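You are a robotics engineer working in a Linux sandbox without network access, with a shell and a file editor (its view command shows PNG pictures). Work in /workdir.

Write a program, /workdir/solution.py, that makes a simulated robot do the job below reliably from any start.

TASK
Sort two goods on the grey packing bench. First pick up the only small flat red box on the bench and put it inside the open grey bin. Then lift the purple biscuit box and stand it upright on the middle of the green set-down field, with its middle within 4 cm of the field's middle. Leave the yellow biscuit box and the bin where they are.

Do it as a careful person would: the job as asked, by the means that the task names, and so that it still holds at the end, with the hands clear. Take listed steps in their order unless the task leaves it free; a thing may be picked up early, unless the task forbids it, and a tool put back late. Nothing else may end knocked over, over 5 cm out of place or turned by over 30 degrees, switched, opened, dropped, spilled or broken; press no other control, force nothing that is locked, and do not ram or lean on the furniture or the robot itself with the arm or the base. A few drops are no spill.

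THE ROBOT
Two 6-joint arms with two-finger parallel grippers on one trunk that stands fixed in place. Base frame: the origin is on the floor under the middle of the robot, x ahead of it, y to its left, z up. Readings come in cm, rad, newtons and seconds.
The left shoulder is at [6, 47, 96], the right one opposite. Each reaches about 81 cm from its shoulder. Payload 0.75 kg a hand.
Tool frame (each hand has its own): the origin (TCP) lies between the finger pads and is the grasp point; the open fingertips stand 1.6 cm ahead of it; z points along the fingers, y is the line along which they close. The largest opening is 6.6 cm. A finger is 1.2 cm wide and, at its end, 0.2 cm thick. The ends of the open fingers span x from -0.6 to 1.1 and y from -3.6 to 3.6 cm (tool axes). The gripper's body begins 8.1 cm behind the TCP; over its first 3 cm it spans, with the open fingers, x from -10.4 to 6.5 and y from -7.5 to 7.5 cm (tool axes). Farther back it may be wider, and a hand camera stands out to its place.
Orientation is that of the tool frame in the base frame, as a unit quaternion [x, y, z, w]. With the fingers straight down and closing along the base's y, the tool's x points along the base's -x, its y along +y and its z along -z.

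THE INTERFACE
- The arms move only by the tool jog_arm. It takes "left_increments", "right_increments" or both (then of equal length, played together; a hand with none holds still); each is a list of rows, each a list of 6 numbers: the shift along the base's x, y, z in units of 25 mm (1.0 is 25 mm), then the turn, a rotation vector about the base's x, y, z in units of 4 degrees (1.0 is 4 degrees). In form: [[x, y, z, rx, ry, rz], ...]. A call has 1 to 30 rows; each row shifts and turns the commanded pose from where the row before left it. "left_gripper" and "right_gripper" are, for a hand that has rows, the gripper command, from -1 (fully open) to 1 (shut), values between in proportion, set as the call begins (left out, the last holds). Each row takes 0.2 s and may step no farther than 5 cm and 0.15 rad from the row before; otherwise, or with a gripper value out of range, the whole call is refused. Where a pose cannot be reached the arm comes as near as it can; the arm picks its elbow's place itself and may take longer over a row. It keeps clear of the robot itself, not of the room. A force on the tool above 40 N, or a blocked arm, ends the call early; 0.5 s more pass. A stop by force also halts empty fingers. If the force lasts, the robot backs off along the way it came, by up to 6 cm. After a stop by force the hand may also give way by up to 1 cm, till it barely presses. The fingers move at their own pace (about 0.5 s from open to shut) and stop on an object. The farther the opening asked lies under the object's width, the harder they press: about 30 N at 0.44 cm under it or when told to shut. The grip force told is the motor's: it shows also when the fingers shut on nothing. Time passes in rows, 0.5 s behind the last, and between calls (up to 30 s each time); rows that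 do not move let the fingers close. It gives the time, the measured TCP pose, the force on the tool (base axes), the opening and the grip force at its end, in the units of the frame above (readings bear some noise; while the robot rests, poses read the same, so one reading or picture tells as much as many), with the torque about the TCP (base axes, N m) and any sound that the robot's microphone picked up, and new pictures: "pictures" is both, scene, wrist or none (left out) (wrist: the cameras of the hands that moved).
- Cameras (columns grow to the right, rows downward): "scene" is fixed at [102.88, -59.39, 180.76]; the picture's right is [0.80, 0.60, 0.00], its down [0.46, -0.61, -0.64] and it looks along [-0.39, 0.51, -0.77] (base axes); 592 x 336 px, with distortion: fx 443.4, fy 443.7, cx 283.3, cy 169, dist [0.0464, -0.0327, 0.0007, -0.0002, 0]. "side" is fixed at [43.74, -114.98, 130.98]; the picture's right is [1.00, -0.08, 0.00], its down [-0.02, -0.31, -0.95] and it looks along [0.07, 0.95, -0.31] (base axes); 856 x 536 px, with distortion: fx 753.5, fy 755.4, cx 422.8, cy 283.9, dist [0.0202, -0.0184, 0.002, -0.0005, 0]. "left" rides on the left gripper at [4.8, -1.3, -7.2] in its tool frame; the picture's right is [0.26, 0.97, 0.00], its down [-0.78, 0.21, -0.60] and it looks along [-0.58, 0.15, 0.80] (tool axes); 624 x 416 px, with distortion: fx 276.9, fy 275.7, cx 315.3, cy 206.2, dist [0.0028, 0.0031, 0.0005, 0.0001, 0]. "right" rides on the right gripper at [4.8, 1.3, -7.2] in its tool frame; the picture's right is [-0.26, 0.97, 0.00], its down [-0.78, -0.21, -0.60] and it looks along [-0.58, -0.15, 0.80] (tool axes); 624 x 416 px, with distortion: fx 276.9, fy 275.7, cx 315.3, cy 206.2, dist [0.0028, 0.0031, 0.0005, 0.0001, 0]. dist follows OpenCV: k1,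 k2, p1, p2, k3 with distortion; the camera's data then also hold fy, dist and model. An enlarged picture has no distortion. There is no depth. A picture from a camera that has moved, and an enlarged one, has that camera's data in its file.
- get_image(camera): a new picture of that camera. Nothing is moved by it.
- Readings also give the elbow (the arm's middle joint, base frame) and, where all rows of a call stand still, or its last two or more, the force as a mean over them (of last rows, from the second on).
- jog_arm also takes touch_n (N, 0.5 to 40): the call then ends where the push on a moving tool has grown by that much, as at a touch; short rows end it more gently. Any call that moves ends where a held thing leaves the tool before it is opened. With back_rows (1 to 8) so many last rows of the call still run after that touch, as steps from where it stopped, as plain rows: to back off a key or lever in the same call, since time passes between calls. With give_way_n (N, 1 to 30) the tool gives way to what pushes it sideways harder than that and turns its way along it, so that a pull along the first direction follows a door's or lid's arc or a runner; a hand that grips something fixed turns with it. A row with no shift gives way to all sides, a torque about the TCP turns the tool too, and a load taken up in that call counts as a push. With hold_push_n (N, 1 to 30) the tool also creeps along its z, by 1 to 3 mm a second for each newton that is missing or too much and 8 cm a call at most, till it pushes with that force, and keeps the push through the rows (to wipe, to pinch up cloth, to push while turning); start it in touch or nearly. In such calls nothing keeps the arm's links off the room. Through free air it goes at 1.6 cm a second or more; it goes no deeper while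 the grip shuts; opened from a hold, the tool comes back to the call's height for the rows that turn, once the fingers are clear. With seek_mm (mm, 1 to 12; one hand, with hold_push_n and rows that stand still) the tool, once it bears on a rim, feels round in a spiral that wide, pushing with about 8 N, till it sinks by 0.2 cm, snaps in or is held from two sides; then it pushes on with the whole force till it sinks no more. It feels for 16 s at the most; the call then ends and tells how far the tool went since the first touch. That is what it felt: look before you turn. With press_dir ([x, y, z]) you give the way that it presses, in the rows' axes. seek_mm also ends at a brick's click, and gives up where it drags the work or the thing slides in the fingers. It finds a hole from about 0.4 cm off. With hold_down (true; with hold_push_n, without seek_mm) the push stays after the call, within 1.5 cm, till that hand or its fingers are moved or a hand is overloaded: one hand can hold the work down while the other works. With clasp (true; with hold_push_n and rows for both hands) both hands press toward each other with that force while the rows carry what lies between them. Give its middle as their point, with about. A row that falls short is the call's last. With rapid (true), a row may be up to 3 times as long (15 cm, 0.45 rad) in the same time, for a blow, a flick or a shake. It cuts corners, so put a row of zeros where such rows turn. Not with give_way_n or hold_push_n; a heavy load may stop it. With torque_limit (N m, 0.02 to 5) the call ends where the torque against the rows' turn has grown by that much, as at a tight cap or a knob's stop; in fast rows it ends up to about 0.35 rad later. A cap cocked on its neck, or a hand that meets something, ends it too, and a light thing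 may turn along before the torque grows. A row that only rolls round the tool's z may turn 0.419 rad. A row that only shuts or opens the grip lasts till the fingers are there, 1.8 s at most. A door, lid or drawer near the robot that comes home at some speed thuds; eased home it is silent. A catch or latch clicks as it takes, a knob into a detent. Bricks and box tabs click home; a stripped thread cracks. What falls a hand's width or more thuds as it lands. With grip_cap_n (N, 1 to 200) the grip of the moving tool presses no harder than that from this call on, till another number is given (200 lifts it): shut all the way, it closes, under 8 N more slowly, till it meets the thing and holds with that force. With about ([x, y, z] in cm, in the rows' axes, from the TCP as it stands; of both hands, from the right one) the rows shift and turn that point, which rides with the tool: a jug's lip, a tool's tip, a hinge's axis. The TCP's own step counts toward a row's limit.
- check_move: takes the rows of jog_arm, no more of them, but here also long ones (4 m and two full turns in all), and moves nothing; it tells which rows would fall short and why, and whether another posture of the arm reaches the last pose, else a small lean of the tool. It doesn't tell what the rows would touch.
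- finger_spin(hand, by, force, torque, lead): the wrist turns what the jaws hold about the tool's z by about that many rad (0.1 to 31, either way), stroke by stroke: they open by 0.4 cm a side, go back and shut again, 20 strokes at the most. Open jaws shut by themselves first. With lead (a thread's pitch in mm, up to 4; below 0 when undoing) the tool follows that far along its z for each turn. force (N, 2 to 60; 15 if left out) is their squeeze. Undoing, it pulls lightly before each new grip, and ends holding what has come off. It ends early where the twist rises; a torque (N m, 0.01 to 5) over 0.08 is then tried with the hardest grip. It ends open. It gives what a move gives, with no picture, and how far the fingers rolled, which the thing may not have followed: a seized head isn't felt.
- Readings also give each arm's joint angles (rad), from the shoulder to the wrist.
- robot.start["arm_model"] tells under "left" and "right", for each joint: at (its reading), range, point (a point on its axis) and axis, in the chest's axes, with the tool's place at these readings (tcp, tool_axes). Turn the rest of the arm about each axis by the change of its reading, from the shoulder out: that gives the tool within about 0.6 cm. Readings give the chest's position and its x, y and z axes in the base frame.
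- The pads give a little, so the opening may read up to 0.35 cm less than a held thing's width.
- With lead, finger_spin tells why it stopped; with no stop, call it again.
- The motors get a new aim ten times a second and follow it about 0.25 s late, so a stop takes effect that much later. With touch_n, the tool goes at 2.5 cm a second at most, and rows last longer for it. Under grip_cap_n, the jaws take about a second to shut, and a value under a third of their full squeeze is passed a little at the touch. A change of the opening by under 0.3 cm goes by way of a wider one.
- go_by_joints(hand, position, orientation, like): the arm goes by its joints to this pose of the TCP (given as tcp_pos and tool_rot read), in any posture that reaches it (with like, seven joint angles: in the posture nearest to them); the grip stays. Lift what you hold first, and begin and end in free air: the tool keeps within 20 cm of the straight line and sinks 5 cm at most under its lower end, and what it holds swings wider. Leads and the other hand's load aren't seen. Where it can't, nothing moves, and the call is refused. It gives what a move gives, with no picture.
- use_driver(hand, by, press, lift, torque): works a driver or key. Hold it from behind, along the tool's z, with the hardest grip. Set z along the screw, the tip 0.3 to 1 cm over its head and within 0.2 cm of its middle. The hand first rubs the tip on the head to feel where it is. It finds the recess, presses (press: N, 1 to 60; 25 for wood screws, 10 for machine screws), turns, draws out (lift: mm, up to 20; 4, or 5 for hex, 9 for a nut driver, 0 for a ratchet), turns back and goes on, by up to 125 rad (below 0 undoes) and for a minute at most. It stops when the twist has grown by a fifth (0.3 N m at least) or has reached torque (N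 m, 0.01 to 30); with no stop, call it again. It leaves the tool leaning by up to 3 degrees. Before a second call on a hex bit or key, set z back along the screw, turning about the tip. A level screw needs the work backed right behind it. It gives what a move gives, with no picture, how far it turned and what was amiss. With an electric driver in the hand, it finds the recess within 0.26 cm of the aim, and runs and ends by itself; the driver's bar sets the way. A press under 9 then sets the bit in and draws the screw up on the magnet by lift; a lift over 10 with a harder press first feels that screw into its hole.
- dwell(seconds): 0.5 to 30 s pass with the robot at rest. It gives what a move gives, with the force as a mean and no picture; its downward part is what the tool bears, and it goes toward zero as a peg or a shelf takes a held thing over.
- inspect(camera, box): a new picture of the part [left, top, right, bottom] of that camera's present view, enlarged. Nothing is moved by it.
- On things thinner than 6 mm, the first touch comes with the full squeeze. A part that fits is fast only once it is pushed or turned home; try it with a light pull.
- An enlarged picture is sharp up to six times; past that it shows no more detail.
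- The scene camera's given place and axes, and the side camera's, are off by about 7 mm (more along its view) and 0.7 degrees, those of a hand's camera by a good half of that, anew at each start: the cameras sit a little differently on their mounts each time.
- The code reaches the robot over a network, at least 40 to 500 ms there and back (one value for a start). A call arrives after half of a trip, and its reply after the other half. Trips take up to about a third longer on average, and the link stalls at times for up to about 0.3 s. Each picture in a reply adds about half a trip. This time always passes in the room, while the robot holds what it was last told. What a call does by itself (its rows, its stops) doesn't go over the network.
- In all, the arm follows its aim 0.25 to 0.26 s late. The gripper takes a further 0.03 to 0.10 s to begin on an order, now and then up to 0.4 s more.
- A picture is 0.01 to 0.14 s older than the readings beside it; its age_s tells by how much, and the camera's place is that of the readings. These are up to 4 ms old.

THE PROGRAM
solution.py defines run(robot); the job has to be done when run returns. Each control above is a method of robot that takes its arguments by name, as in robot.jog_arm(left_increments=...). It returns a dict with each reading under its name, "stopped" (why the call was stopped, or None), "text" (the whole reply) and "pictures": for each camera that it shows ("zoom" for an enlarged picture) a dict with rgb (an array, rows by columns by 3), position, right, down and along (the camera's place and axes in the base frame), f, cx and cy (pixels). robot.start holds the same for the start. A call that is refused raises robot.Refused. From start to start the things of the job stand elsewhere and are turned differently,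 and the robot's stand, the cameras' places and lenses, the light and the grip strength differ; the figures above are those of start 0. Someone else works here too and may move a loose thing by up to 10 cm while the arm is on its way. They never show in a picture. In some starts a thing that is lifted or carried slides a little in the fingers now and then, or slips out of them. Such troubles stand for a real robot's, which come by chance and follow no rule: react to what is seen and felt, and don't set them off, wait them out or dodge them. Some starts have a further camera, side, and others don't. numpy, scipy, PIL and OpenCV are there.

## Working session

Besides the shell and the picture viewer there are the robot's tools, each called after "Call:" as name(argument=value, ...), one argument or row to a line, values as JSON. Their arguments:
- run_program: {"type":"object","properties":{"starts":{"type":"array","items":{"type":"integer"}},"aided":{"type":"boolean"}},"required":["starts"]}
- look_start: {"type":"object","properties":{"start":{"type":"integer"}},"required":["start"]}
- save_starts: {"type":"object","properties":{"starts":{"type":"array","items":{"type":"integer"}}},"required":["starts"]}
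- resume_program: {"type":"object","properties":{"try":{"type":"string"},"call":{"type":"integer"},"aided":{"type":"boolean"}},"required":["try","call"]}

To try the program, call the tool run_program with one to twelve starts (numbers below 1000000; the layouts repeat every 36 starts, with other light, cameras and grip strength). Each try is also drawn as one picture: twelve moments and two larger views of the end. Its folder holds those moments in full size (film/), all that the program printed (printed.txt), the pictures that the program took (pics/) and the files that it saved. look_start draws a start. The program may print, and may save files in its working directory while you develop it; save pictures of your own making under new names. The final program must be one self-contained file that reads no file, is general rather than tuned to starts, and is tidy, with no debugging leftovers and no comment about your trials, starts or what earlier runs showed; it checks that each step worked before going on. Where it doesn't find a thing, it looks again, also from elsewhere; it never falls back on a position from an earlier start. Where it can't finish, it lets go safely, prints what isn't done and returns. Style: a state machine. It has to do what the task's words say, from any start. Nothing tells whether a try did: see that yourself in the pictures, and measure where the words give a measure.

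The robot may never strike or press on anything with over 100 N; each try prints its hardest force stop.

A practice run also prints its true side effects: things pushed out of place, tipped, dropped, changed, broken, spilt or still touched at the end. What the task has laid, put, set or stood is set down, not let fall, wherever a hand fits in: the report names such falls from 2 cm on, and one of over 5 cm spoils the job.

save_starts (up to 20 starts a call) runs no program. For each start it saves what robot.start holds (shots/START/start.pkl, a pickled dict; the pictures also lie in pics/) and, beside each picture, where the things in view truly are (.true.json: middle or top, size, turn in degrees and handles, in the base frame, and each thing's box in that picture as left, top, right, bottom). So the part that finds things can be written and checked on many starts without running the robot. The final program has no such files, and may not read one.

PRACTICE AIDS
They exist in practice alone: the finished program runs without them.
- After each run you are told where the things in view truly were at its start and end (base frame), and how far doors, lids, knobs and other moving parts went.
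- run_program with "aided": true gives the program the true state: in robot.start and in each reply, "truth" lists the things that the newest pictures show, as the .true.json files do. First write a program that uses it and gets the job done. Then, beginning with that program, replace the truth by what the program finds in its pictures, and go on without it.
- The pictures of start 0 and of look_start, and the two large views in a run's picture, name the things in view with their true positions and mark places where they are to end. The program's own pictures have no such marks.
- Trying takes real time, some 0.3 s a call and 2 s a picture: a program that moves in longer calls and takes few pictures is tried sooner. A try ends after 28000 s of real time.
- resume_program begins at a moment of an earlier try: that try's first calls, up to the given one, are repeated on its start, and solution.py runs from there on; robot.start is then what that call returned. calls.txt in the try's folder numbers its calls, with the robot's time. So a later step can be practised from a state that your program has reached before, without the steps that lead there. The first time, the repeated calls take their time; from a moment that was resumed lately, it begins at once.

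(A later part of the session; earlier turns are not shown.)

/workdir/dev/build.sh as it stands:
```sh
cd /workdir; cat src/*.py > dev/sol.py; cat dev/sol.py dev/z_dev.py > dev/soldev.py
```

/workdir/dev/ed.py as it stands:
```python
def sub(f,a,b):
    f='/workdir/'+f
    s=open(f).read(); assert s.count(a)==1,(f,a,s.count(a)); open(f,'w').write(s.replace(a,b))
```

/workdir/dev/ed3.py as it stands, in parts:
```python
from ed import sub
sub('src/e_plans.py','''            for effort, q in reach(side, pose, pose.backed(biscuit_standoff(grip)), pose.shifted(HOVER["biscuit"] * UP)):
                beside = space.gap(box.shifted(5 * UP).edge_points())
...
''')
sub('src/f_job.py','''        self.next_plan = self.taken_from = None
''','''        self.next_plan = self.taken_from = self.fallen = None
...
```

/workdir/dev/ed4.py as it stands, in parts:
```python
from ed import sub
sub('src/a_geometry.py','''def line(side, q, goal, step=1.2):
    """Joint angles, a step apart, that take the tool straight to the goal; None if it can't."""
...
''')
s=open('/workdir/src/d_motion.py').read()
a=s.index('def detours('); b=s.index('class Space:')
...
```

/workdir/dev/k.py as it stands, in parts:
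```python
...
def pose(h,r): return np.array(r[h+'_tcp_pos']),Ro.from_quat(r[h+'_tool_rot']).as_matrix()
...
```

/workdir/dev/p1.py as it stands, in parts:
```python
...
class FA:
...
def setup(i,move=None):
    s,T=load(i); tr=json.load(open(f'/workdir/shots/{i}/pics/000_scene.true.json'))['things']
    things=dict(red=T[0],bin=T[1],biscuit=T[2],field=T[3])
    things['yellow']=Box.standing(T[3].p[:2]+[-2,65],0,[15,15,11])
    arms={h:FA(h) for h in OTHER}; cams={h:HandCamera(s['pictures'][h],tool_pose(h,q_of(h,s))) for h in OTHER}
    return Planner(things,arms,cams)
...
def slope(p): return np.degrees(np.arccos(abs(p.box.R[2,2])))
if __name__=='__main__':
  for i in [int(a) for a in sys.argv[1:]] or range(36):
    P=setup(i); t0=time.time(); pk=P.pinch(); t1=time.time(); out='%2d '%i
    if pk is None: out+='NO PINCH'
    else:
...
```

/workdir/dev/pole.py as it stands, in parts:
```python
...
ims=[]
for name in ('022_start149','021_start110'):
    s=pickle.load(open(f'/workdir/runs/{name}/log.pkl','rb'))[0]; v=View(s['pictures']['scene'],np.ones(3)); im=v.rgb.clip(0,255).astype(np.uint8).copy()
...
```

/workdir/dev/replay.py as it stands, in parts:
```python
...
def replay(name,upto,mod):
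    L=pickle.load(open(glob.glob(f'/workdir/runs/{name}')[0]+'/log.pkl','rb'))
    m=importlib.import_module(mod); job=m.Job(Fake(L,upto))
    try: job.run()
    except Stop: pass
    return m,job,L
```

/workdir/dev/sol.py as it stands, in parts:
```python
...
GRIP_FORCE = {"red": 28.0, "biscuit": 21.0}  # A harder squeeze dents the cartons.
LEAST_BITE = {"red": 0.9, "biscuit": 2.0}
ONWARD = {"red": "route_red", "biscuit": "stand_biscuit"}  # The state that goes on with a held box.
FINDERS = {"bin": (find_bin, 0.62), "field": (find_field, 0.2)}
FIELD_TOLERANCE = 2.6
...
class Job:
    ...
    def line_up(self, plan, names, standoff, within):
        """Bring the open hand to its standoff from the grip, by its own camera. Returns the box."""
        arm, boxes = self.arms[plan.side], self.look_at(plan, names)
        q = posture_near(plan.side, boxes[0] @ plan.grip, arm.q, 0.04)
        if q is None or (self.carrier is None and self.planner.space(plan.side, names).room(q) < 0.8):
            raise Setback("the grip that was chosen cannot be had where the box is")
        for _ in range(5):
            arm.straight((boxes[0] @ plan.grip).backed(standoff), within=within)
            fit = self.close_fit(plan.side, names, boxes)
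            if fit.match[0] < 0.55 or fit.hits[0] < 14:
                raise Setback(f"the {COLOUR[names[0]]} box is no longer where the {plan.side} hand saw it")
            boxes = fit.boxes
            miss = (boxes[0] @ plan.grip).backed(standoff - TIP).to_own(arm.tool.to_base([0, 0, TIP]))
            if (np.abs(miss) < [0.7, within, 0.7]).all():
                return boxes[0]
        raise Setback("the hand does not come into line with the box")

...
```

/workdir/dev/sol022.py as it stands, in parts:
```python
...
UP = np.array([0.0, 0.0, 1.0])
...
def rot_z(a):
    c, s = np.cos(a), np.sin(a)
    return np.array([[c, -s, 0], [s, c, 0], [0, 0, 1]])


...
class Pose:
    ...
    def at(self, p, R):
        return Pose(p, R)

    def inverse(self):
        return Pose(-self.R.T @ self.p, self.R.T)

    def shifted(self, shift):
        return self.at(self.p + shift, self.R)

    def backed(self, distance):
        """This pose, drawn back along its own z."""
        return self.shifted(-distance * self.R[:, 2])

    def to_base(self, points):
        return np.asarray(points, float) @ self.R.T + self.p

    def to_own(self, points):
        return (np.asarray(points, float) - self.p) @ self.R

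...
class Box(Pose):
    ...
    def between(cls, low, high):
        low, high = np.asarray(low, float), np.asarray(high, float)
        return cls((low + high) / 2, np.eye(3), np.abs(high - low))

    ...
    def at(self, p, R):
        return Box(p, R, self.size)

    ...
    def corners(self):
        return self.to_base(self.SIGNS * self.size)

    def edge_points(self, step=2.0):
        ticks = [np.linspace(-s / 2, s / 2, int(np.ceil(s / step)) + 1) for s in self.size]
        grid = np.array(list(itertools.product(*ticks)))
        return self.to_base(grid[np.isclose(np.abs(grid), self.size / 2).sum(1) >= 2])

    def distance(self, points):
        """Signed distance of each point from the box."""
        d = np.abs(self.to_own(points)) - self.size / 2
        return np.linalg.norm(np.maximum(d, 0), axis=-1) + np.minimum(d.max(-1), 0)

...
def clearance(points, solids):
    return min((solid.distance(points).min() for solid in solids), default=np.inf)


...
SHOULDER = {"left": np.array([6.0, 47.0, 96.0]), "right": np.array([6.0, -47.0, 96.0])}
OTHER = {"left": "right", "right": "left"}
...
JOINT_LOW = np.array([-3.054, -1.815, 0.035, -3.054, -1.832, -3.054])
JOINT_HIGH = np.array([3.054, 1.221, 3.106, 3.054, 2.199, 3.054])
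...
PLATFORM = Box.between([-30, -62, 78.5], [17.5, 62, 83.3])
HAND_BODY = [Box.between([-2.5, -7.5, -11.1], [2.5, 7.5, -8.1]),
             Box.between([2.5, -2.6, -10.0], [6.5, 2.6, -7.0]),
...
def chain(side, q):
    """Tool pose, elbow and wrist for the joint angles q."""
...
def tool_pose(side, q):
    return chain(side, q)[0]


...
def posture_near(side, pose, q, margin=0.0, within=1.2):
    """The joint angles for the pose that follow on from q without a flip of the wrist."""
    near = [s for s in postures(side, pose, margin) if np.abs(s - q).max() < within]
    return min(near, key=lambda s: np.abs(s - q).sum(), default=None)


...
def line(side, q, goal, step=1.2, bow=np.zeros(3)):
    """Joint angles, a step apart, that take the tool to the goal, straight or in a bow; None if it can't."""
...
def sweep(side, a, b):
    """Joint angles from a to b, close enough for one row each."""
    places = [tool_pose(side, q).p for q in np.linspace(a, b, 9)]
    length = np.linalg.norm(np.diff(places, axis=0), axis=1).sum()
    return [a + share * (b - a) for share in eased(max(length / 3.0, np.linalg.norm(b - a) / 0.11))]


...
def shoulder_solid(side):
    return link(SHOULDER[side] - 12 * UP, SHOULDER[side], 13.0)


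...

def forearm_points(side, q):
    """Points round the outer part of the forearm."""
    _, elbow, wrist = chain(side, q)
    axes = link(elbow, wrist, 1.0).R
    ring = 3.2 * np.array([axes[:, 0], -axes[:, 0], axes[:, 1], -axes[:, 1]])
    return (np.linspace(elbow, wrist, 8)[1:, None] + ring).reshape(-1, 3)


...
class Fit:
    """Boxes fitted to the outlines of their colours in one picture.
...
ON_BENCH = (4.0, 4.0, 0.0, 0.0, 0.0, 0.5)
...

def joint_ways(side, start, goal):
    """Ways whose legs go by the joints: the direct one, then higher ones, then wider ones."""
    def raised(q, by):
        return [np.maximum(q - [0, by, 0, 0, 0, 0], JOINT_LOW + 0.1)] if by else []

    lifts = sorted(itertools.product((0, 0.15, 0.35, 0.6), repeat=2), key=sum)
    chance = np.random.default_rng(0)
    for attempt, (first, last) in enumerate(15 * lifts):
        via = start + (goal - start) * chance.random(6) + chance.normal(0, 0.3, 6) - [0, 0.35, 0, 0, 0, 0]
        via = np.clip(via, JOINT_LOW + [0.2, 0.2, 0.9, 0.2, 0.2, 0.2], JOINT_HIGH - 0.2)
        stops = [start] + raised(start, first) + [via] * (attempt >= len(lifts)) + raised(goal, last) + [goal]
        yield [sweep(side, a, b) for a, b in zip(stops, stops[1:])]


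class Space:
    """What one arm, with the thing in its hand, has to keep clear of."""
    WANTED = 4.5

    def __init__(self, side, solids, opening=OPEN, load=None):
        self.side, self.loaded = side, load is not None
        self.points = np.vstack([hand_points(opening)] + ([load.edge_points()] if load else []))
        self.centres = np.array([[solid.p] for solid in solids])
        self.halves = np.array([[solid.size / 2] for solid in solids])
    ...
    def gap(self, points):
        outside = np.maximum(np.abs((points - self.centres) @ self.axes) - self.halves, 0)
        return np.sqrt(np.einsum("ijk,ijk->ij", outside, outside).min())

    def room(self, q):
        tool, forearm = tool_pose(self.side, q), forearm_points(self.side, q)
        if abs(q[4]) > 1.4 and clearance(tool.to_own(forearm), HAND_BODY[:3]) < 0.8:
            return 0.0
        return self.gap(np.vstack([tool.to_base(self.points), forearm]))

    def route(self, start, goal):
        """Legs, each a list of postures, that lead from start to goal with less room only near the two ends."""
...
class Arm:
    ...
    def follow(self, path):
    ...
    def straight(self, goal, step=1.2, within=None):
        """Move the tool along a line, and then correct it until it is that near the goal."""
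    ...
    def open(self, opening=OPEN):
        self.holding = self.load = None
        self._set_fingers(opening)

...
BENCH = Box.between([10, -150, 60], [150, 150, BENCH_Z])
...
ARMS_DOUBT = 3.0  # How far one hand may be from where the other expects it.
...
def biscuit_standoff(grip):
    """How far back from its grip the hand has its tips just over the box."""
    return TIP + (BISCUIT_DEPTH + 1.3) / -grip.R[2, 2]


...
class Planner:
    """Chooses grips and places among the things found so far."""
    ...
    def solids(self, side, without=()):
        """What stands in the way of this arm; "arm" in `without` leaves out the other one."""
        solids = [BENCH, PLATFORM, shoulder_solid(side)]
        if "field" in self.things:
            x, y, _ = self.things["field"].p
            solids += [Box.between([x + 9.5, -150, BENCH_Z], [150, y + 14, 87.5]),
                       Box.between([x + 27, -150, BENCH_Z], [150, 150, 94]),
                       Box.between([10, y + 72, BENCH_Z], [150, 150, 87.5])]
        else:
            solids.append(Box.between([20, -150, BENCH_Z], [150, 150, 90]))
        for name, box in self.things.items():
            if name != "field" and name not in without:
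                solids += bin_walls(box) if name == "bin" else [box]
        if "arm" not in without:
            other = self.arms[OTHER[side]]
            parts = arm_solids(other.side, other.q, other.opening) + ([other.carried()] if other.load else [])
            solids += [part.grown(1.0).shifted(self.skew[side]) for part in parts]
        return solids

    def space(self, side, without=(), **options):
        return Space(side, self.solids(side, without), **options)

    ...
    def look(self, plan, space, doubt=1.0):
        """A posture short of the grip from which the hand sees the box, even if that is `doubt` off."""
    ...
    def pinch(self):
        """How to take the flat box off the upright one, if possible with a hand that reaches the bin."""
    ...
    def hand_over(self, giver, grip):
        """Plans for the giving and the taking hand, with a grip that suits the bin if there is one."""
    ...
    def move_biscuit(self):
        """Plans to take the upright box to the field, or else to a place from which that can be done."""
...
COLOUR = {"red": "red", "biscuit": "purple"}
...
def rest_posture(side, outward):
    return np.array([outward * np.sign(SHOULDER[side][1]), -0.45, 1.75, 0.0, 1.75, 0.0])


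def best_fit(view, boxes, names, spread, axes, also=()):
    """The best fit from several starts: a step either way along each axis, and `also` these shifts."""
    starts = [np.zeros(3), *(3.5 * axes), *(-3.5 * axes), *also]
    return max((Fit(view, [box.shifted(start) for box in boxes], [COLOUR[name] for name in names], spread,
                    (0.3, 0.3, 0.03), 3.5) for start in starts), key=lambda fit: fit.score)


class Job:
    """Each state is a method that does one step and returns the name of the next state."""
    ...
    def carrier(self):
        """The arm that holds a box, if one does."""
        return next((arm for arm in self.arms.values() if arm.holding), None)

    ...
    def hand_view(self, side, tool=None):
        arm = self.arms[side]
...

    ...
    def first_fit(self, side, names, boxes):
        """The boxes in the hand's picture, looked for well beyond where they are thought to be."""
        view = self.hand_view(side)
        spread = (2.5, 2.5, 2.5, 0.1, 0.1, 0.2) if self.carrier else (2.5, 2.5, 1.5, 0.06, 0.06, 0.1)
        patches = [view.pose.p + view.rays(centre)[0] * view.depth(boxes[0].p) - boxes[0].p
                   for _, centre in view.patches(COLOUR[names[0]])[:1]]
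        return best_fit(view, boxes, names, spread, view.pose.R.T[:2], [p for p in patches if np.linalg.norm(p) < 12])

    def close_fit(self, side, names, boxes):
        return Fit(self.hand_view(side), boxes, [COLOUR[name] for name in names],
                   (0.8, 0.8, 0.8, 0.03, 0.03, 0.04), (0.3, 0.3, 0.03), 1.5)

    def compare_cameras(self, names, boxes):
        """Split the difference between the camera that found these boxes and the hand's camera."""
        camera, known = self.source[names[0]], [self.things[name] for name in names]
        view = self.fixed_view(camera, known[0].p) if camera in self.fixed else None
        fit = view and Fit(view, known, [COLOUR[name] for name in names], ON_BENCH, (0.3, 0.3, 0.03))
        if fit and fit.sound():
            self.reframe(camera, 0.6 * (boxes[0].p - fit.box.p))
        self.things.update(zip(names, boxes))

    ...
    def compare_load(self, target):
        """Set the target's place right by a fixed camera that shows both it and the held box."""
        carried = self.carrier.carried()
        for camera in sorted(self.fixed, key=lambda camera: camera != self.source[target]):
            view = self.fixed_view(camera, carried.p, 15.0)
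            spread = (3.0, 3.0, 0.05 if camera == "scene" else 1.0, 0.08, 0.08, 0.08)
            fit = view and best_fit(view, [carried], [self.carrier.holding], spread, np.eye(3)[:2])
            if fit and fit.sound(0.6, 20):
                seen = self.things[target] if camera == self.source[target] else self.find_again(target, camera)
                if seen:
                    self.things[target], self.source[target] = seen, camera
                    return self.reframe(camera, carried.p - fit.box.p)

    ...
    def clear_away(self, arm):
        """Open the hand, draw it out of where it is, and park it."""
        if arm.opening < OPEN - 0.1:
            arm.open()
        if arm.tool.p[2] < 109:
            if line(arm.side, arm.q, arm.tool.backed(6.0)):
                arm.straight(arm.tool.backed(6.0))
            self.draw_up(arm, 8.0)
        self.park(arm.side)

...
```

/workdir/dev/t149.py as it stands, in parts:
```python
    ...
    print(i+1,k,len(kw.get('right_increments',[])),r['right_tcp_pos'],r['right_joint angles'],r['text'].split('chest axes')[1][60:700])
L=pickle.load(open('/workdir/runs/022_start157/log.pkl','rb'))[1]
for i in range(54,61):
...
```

View /tmp/a.png

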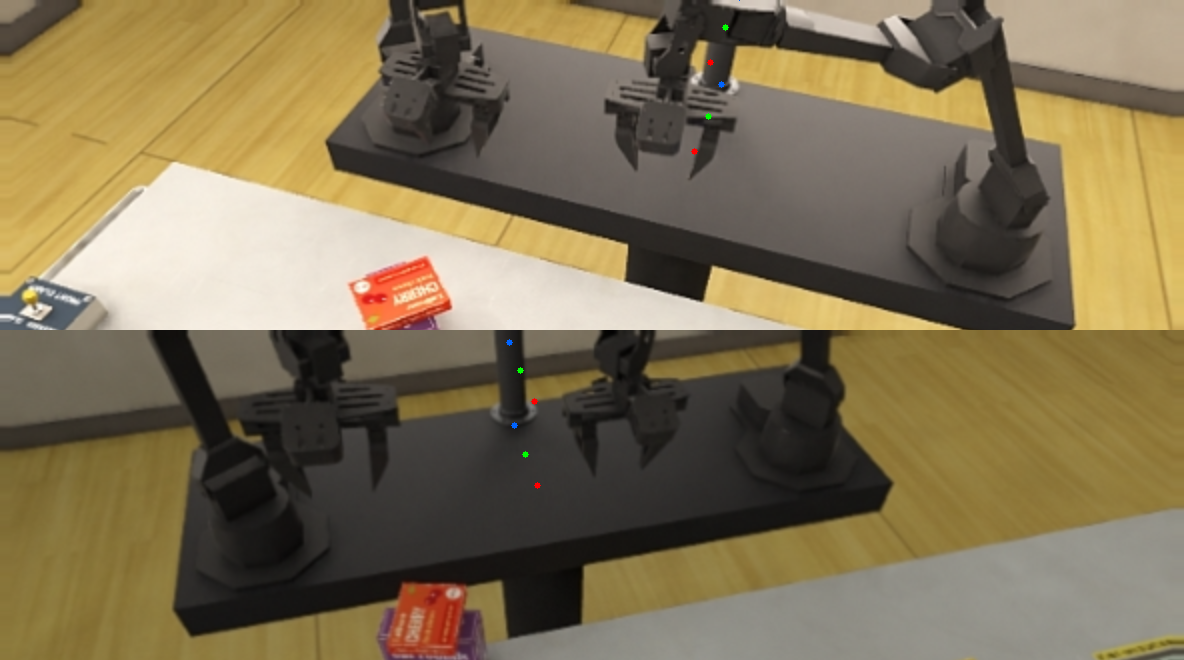

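```bash
cd /workdir && sed -n '/STATE grip_biscuit/,/STATE recover/p' runs/022_start175/trace.txt | head -32 | cut -c1-200; for s in 146 172; do grep -m1 "plan pinch" runs/022_start$s/trace.txt;  grep "  hold" runs/022_start$s/trace.txt | head -4; done
```

```text
STATE grip_biscuit #77 t=123
  plan move_biscuit left cost 1.5 at [51.6   0.48 84.5 ] z [ 0.62 -0.25 -0.74] grip [-2.   0.   2.5] [ 0.67  0.   -0.74] box [53.45 -0.27 82.  ] yaw -22 tilt 0.0
  plan move_biscuit left cost 1.3 at [43.81 -6.26 84.5 ] z [ 0.58 -0.33 -0.74] grip [-2.   0.   2.5] [ 0.67  0.   -0.74] box [45.55 -7.26 82.  ] yaw -30 tilt 0.0
   #78 160 l n25 at [39.95  4.94 91.04] err [-0.   -0.26  0.55] dq [ -4  -3 -13 -10  13   7] way -+-+-- F [-5.9, 11.8, 2.2] o 6.57
  refit #79 left ['biscuit'] [53.22  1.07 81.7 ] yaw -23 tilt 0.7 d [-0.23  1.34 -0.3 ] match [0.97] [121] mount [ 0.91 -0.07 -0.24]
  reframe scene [-0.13  0.8  -0.18] now [ 1.02 -0.47  0.  ]
  compare_cameras #80 [1.] [117]
   #81 163 l n8 at [46.81  3.69 89.86] err [ 0.05 -0.14  0.25] dq [  0   1 -12 -18   9  11] way ++---+ F [-11.2, 13.5, 3.7] o 6.57
   #82 164 l n1 at [46.84  3.76 89.57] err [ 0.08 -0.06 -0.04] dq [  2   2   1   5 -10  -6] way ++++-- F [0.3, -0.3, 3.8] o 6.57
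  refit #83 left ['biscuit'] [53.21  0.76 82.22] yaw -25 tilt 1.0 d [-0.01 -0.31  0.52] match [0.56] [53] mount [ 0.91 -0.07 -0.24]
   #84 165 l n1 at [47.31  3.55 89.61] err [0.01 0.05 0.12] dq [-1 -2  0  5  4 -5] way ++---+ F [-11.0, 13.2, 2.5] o 6.57
   #85 166 l n1 at [47.69  3.22 89.  ] err [-0.11 -0.04  0.11] dq [-3 -3  1  4  4 -5] way ++---+ F [-10.7, 12.2, 3.2] o 6.57
   #86 167 l n1 at [48.33  2.99 88.13] err [ 0.01 -0.04 -0.16] dq [-1  5 -3  7  2 -8] way ++---+ F [-10.6, 12.5, 3.7] o 6.57
   #87 168 l n1 at [49.02  2.8  87.65] err [ 0.2   0.   -0.04] dq [ 4  3 -2 -3 -8  6] way ++---+ F [-10.9, 12.6, 2.4] o 6.57
   #88 168 l n1 at [49.32  2.73 86.93] err [-0.01  0.17 -0.16] dq [ 1  1 -1 -9  8 11] way ++--++ F [-10.6, 14.7, 3.2] o 6.57
   #89 169 l n1 at [49.82  2.51 86.54] err [-0.01  0.18  0.05] dq [  1  -3   1 -10   9   6] way ++-+-- F [-12.1, 13.4, 3.5] o 6.57
   #90 170 l n1 at [50.29  2.04 85.88] err [-0.06 -0.05 -0.01] dq [-1 -1  3  3 -5 -6] way ++-+-+ F [-11.2, 12.8, 3.8] o 6.57
   #91 171 l n1 at [50.82  2.07 85.21] err [-0.04  0.21 -0.08] dq [  2  -4  11   9  -5 -11] way ++--++ F [-11.4, 13.7, 4.6] o 6.57
   #92 172 l n1 at [51.26  1.68 84.73] err [-0.1   0.06  0.05] dq [ -1  -5   9  10  -4 -11] way ++--++ F [-12.0, 13.3, 4.2] o 6.57
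  feel None
   #93 fingers left 0.0 0.01 0.1
grip_biscuit: the fingers did not close on the purple box
STATE recover #93 t=175
STATE grip_biscuit #103 t=190
  plan move_biscuit left cost 2.7 at [55.7  -1.95 84.5 ] z [ 0.75 -0.3  -0.59] grip [-4.   0.   2.5] [ 0.81  0.   -0.59] box [59.41 -3.43 82.  ] yaw -22 tilt 0.0
  plan move_biscuit left cost 1.7 at [41.96 -4.47 84.5 ] z [ 0.7  -0.4  -0.59] grip [-4.   0.   2.5] [ 0.81  0.   -0.59] box [45.42 -6.47 82.  ] yaw -30 tilt 0.0
   #104 228 l n29 at [45.45  1.87 90.71] err [-0.07 -0.25  0.07] dq [-3  2 -7 -7 -1  2] way -+-+-- F [-7.9, 11.8, 4.0] o 6.58
  refit #105 left ['biscuit'] [59.82 -2.7  81.45] yaw -21 tilt 0.4 d [ 0.41  0.73 -0.55] match [0.99] [77] mount [ 0.9  -0.08 -0.26]
  reframe scene [ 0.25  0.44 -0.33] now [ 1.27 -0.03  0.  ]
  compare_cameras #106 [1.] [114]
   #107 230 l n6 at [49.44  1.22 89.31] err [ 0.12 -0.    0.11] dq [ 4 -2  0  0 -8 -1] way ++---+ F [-10.6, 13.3, 3.2] o 6.58
   #108 231 l n1 at [49.25  1.06 89.22] err [-0.07 -0.16  0.02] dq [ -1   0   0   5  -5 -10] way -+--++ F [-7.5, 13.3, 4.5] o 6.58
  plan pinch right cost 5.9 at [ 38.45 -28.51  88.5 ] z [-0.46  0.89 -0.  ] grip [-5.28  1.13  0.  ] [ 0.71 -0.71  0.  ] box [ 33.76 -25.83  88.5 ] yaw 162 tilt 0.0
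  hold #19 red d [-0.1   0.03  0.99] [-0.75  8.92 -0.07] [0.82] [50] o 1.9 down [-0.05  1.   -0.02]
  hold #54 red d [-0.09  0.02  0.75] [-0.52 -0.48  0.01] [0.88] [45] o 1.88 down [-0.02  1.   -0.02]
  hold #57 red d [-0.03 -0.02  0.34] [-0.33 -0.21 -0.38] [0.88] [46] o 1.88 down [-0.  1.  0.]
  hold #69 red d [-0.05  0.04  0.09] [0.35 1.07 0.31] [1.] [34] o 1.89 down [ 0.02  1.   -0.04]
  plan pinch right cost 5.3 at [ 39.44 -30.9   88.5 ] z [-0.45  0.9   0.  ] grip [-4.98  3.63  0.  ] [ 0.71 -0.71  0.  ] box [ 35.87 -25.87  88.5 ] yaw 161 tilt 0.0
  hold #18 red d [0.61 0.06 1.3 ] [-1.52  1.39 -0.03] [0.8] [43] o 1.91 down [ 0.04  1.   -0.02]
  hold #56 red d [-0.07 -0.05 -0.11] [-0.17  0.77 -0.68] [0.96] [45] o 1.92 down [-0.03 -1.   -0.03]
  hold #59 red d [-0.17 -0.02  0.21] [-0.01  0.59 -0.45] [0.96] [46] o 1.92 down [-0.02 -1.    0.01]
  hold #78 red d [-0.44 -0.03  0.11] [-0.09  0.18  0.38] [0.89] [64] o 1.88 down [ 0.02  1.   -0.09]
```

```bash
cd /workdir/dev && cat > ed5.py <<'E'
from ed import sub
sub('src/a_geometry.py','''HAND_BODY = [''','''BEHIND = Box.between([-60, -150, 60], [-18, 150, 200])  # The robot's mast, and the room behind it.
HAND_BODY = [''')
sub('src/e_plans.py','[BENCH, PLATFORM, shoulder_solid(side)]','[BENCH, PLATFORM, BEHIND, shoulder_solid(side)]')
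sub('src/d_motion.py','''        tool, forearm = tool_pose(self.side, q), forearm_points(self.side, q)
        if abs(q[4]) > 1.4 and clearance(tool.to_own(forearm), HAND_BODY[:3]) < 0.8:
            return 0.0
        return self.gap(np.vstack([tool.to_base(self.points), forearm]))
''','''        """The gap in that posture; none if the wrist is over the waist or the hand meets the forearm."""
        tool, elbow, wrist = chain(self.side, q)
        forearm = forearm_points(elbow, wrist)
        if (wrist - SHOULDER[self.side]) @ rot_z(q[0])[:, 0] < 7.0:
            return 0.0
        if abs(q[4]) > 1.4 and clearance(tool.to_own(forearm), HAND_BODY[:3]) < 0.8:
            return 0.0
        return self.gap(np.vstack([tool.to_base(self.points), forearm]))
''')
sub('src/a_geometry.py','''def forearm_points(side, q):
    """Points round the outer part of the forearm."""
    _, elbow, wrist = chain(side, q)
''','''def forearm_points(elbow, wrist):
    """Points round the outer part of the forearm."""
''')
s=open('/workdir/src/d_motion.py').read()
a=s.index('def joint_ways('); b=s.index('class Space:')
s=s[:a]+'''def joint_ways(side, start, goal):
    """Ways whose legs go by the joints: the direct one, then higher ones, then wider ones."""
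    def raised(q, by):
        return [np.maximum(q - [0, by, 0, 0, 0, 0], JOINT_LOW + 0.1)] if by else []

    def some_via():
        via = start + (goal - start) * chance.random(6) + chance.normal(0, 0.3, 6) - [0, 0.35, 0, 0, 0, 0]
        return np.clip(via, JOINT_LOW + [0.2, 0.2, 0.9, 0.2, 0.2, 0.2], JOINT_HIGH - 0.2)

    def length(stops):
        return np.linalg.norm(np.diff(stops, axis=0) * [3, 3, 2, 1, 1, 0.5], axis=1).sum()

    chance = np.random.default_rng(0)
    ends = [([start] + raised(start, first), raised(goal, last) + [goal])
            for first, last in itertools.product((0, 0.15, 0.35, 0.6), repeat=2)]
    higher = [head + tail for head, tail in ends]
    wider = [head + [some_via()] + tail for head, tail in 20 * ends]
    for stops in sorted(higher, key=length) + sorted(wider, key=length):
        yield [sweep(side, a, b) for a, b in zip(stops, stops[1:])]


'''+s[b:]
open('/workdir/src/d_motion.py','w').write(s)
sub('src/f_job.py','''            if line(arm.side, arm.q, arm.tool.backed(6.0)):
                arm.straight(arm.tool.backed(6.0))
''','''            space, path = self.planner.space(arm.side), line(arm.side, arm.q, arm.tool.backed(6.0))
            if path and space.room(path[-1]) >= min(space.room(arm.q), 2.0):
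                arm.follow(path)
''')
sub('src/f_job.py','''def best_fit(view, boxes, names, spread, axes, also=()):
    """The best fit from several starts: a step either way along each axis, and `also` these shifts."""
    starts = [np.zeros(3), *(3.5 * axes), *(-3.5 * axes), *also]
    return max((Fit(view, [box.shifted(start) for box in boxes], [COLOUR[name] for name in names], spread,
                    (0.3, 0.3, 0.03), 3.5) for start in starts), key=lambda fit: fit.score)
''','''def best_fit(view, boxes, names, spread, step, axes=(), also=()):
    """The best fit from several starts: a step either way along each axis, and `also` these shifts."""
    starts = [np.zeros(3), *(sign * step * axis for axis in axes for sign in (1, -1)), *also]
    return max((Fit(view, [box.shifted(start) for box in boxes], [COLOUR[name] for name in names], spread,
                    (0.3, 0.3, 0.03), step) for start in starts), key=lambda fit: fit.score)
''')
sub('src/f_job.py','''        return best_fit(view, boxes, names, spread, view.pose.R.T[:2], [p for p in patches if np.linalg.norm(p) < 12])
''','''        also = [shift for shift in patches if np.linalg.norm(shift) < 12]
        return best_fit(view, boxes, names, spread, 3.5, view.pose.R.T[:2], also)
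''')
sub('src/f_job.py','''        return Fit(self.hand_view(side), boxes, [COLOUR[name] for name in names],
                   (0.8, 0.8, 0.8, 0.03, 0.03, 0.04), (0.3, 0.3, 0.03), 1.5)
''','''        """The boxes in the hand's picture, looked for close to where the hand last saw them."""
        view, spread = self.hand_view(side), (0.8, 0.8, 0.8, 0.03, 0.03, 0.04)
        fit = best_fit(view, boxes, names, spread, 1.5)
        if fit.match[0] < 0.75:
            wider = best_fit(view, boxes, names, spread, 1.5, view.pose.R.T[:2])
            return wider if wider.score > 1.2 * fit.score else fit
        return fit
''')
sub('src/f_job.py','[self.carrier.holding], spread, np.eye(3)[:2])','[self.carrier.holding], spread, 3.5, np.eye(3)[:2])')
sub('src/f_job.py','''        fit = view and Fit(view, known, [COLOUR[name] for name in names], ON_BENCH, (0.3, 0.3, 0.03))''','''        fit = view and best_fit(view, known, names, ON_BENCH, 3.0)''')
E
python ed5.py; sh build.sh; cat > t157.py <<'E'
from replay import *
import sol022, sol
for name,upto in (('022_start157',32),('022_start157',54),('022_start157',77),('022_start149',30),('022_start175',83)):
    calls=[]; f0=sol022.Job.close_fit; hv=sol022.Job.hand_view; views=[]
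    def cf(s,*a): r=f0(s,*a); calls.append((a,r)); return r
    sol022.Job.close_fit=cf
    m,job,L=replay(name,upto,'sol022'); sol022.Job.close_fit=f0
    a,old=calls[-1]
    class J: hand_view=lambda s,side: old.view
    f=sol.Job.close_fit(J(),*a); print(name,upto,'old',old.match,old.box.p-a[2][0].p,'new',f.match,f.hits,f.box.p-a[2][0].p)
m,job,L=replay('022_start149',37,'sol022')
P=sol.Planner(job.things,job.arms,job.cameras); P.skew=job.planner.skew
for out in (0.3,0.8,1.4):
    legs=P.space('right').route(job.arms['right'].q,sol.rest_posture('right',out)); print([l[-1] for l in legs])
E
python t157.py | grep -v "^pass_red\|^recover"
```

```text
022_start157 32 old [0.0] [-0.03  0.03 -0.26] new [0.8317757009345794] [89] [-0.53  0.82 -1.88]
022_start157 54 old [0.02631578947368421] [-0.12  0.4  -0.33] new [0.9120879120879121] [83] [-0.48  0.7  -2.11]
022_start157 77 old [0.013157894736842105] [-0.08  0.36 -0.01] new [0.8918918918918919] [99] [ 0.2   0.91 -1.8 ]
022_start149 30 old [0.6984126984126984] [ 0.32  0.15 -1.09] new [0.6984126984126984] [44] [ 0.32  0.15 -1.09]
022_start175 83 old [0.5578947368421052] [-0.01 -0.31  0.52] new [0.6413043478260869] [59] [ 0.13 -0.16  1.52]
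[array([ 2.03, -0.43,  1.21,  0.13,  1.44,  0.  ]), array([-0.3 , -0.8 ,  1.75,  0.  ,  1.75,  0.  ]), array([-0.3 , -0.45,  1.75,  0.  ,  1.75,  0.  ])]
[array([ 2.01, -0.43,  1.21,  0.13,  1.44,  0.  ]), array([-0.8 , -0.8 ,  1.75,  0.  ,  1.75,  0.  ]), array([-0.8 , -0.45,  1.75,  0.  ,  1.75,  0.  ])]
[array([ 1.97, -0.43,  1.21,  0.13,  1.44,  0.  ]), array([-1.4 , -0.8 ,  1.75,  0.  ,  1.75,  0.  ]), array([-1.4 , -0.45,  1.75,  0.  ,  1.75,  0.  ])]
```

```bash
cd /workdir/dev && cat > p5.py <<'E'
from p1 import *
class A(FA):
    def carried(s): return tool_pose(s.side,s.q)@s.load
def go(P,side,goal,tag,out):
    a=P.arms[side]; t=time.time()
    try: legs=P.space(side,opening=a.opening,load=a.load).route(a.q,goal)
    except Setback: out.append(tag+' NOWAY'); a.q=goal; return
    qs=[q for l in legs for q in l]; ps=np.array([tool_pose(side,q).p for q in qs])
    if time.time()-t>3 or ps[:,0].min()<8 and side=='x' or len(qs)>70: out.append('%s legs %d rows %d t %.0f minx %.0f maxz %.0f'%(tag,len(legs),len(qs),time.time()-t,ps[:,0].min(),ps[:,2].max()))
    a.q=goal
def job(i,seed):
    r=np.random.default_rng(seed*100+i); P=setup(i); out=[]
    for h in OTHER: P.arms[h]=A(h); P.arms[h].q=rest_posture(h,r.choice([0.3,0.8,1.4]))
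    rest={h:P.arms[h].q for h in OTHER}
    if seed:
        P.variety=r.choice([0,0.8,2.0]); P.chance=r
        for _ in range(50):
            d=r.uniform(0,9)*rot_z(r.uniform(0,7))[:,0]; b=P.things['biscuit'].shifted(d)
            if P.things['bin'].distance(b.edge_points()).min()>2 and b.corners()[:,0].min()>19: break
        P.things['biscuit']=b; P.things['red']=P.things['red'].shifted(d)
    pk=P.pinch()
    if not pk: return ['NO PINCH']
    s=pk.side; a=P.arms[s]; go(P,s,P.look(pk,P.space(s)).q,'look',out)
    a.q=posture_near(s,(pk.box@pk.grip).shifted(6*UP),pk.q); a.load=pk.grip.inverse()@pk.box.at(np.zeros(3),np.eye(3)); a.opening=1.9; del P.things['red']
    grip=pk.grip
    for n in range(4):
        lay=P.lay(s,grip)
        if lay and lay.cost<3.5: break
        ho=P.hand_over(s,grip)
        if not ho or (lay and ho[1].cost+2.5+n>=lay.cost): break
        give,take=ho; go(P,s,give.q,'give',out); b=P.arms[take.side]
        lk=P.look(take,P.space(take.side),ARMS_DOUBT)
        if not lk: return out+['NO LOOK']
        go(P,take.side,lk.q,'take',out)
        b.q=take.q; b.load=take.grip.inverse()@take.box.at(np.zeros(3),np.eye(3)); b.opening=1.9; a.load=None; a.opening=6.6
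        a.q=posture_near(s,(give.box@give.grip).backed(7),give.q); go(P,s,rest[s],'leave',out)
        s,a,grip=take.side,b,take.grip
        if n: out.append('pass%d'%(n+1))
    if not lay: return out+['NO LAY']
    if lay.cost>5: out.append('lay %.1f'%lay.cost)
    go(P,s,posture_near(s,(lay.box@lay.grip).shifted(12*UP),lay.q),'hover',out); a.load=None; a.opening=6.6; go(P,s,rest[s],'park',out)
    for k in range(3):
        mv=P.move_biscuit()
        if not mv: return out+['NO B']
        take,put=mv; s=take.side; a=P.arms[s]; lk=P.look(take,P.space(s))
        if not lk: return out+['NO BLOOK']
        go(P,s,lk.q,'blook',out); a.q=posture_near(s,(take.box@take.grip).shifted(5*UP),take.q); a.load=take.grip.inverse()@take.box.at(np.zeros(3),np.eye(3)); a.opening=5.85; del P.things['biscuit']
        go(P,s,posture_near(s,(put.box@put.grip).shifted(5*UP),put.q),'carry',out); a.load=None; a.opening=6.6; P.things['biscuit']=put.box
        q=posture_near(s,(put.box@put.grip).backed(biscuit_standoff(put.grip)+1.5),put.q)
        if q is None: out.append('NO BACK'); q=posture_near(s,(put.box@put.grip).backed(biscuit_standoff(put.grip)),put.q)
        a.q=q; go(P,s,rest[s],'bpark',out)
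        if np.linalg.norm((put.box.p-P.things['field'].p)[:2])<3: return out
    return out+['NOT THERE']
if __name__=='__main__':
    for seed in map(int,sys.argv[1:]):
        for i in range(36):
            o=job(i,seed)
            if o: print(seed,i,o,flush=True)
E
(timeout 570 python p5.py 0 > /tmp/p1a.txt 2>&1 &  timeout 570 python p5.py 1 > /tmp/p1b.txt 2>&1; wait); cat /tmp/p1a.txt /tmp/p1b.txt
cd ..; python - <<'E'
import re,glob,collections
D=collections.defaultdict(list)
for f in glob.glob('runs/02[12]_*/trace.txt')+glob.glob('runs/01[478]_*/trace.txt'):
    prev=None
    L=open(f).read().splitlines()
    for i,l in enumerate(L):
        m=re.match(r"  refit #\d+ \w+ (\[.*?\]).*match \[([\d.]+)",l)
        if m and m.group(1)=="['biscuit']":
            first=any('compare_cameras' in x for x in L[i+1:i+3])
            D[first].append(float(m.group(2)))
for k,v in D.items(): print(k,len(v),sorted(v)[:25])
E
```

```text
0 10 ['lay 5.5']
1 10 ['lay 5.7']
True 82 [0.82, 0.82, 0.93, 0.95, 0.96, 0.97, 0.97, 0.97, 0.97, 0.97, 0.97, 0.98, 0.98, 0.98, 0.98, 0.98, 0.98, 0.98, 0.98, 0.98, 0.98, 0.98, 0.99, 0.99, 0.99]
False 136 [0.0, 0.0, 0.02, 0.04, 0.04, 0.05, 0.09, 0.09, 0.1, 0.12, 0.12, 0.56, 0.91, 0.91, 0.92, 0.95, 0.96, 0.96, 0.96, 0.97, 0.97, 0.97, 0.97, 0.98, 0.98]
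```

```bash
cd /workdir/dev && cat > ed6.py <<'E'
from ed import sub
sub('src/f_job.py','''LEAST_BITE = {"red": 0.9, "biscuit": 2.0}
''','''LEAST_BITE = {"red": 0.9, "biscuit": 2.0}
LEAST_MATCH = {"red": 0.55, "biscuit": 0.75}  # The share of its outline that a box shows from close by.
''')
sub('src/f_job.py','if fit.match[0] < 0.55 or fit.hits[0] < 14:','if fit.match[0] < LEAST_MATCH[names[0]] or fit.hits[0] < 14:')
E
python ed6.py; sh build.sh; cd ..; cp dev/soldev.py solution.py && cp dev/sol.py dev/sol023.py
```

```text
(no output)
```

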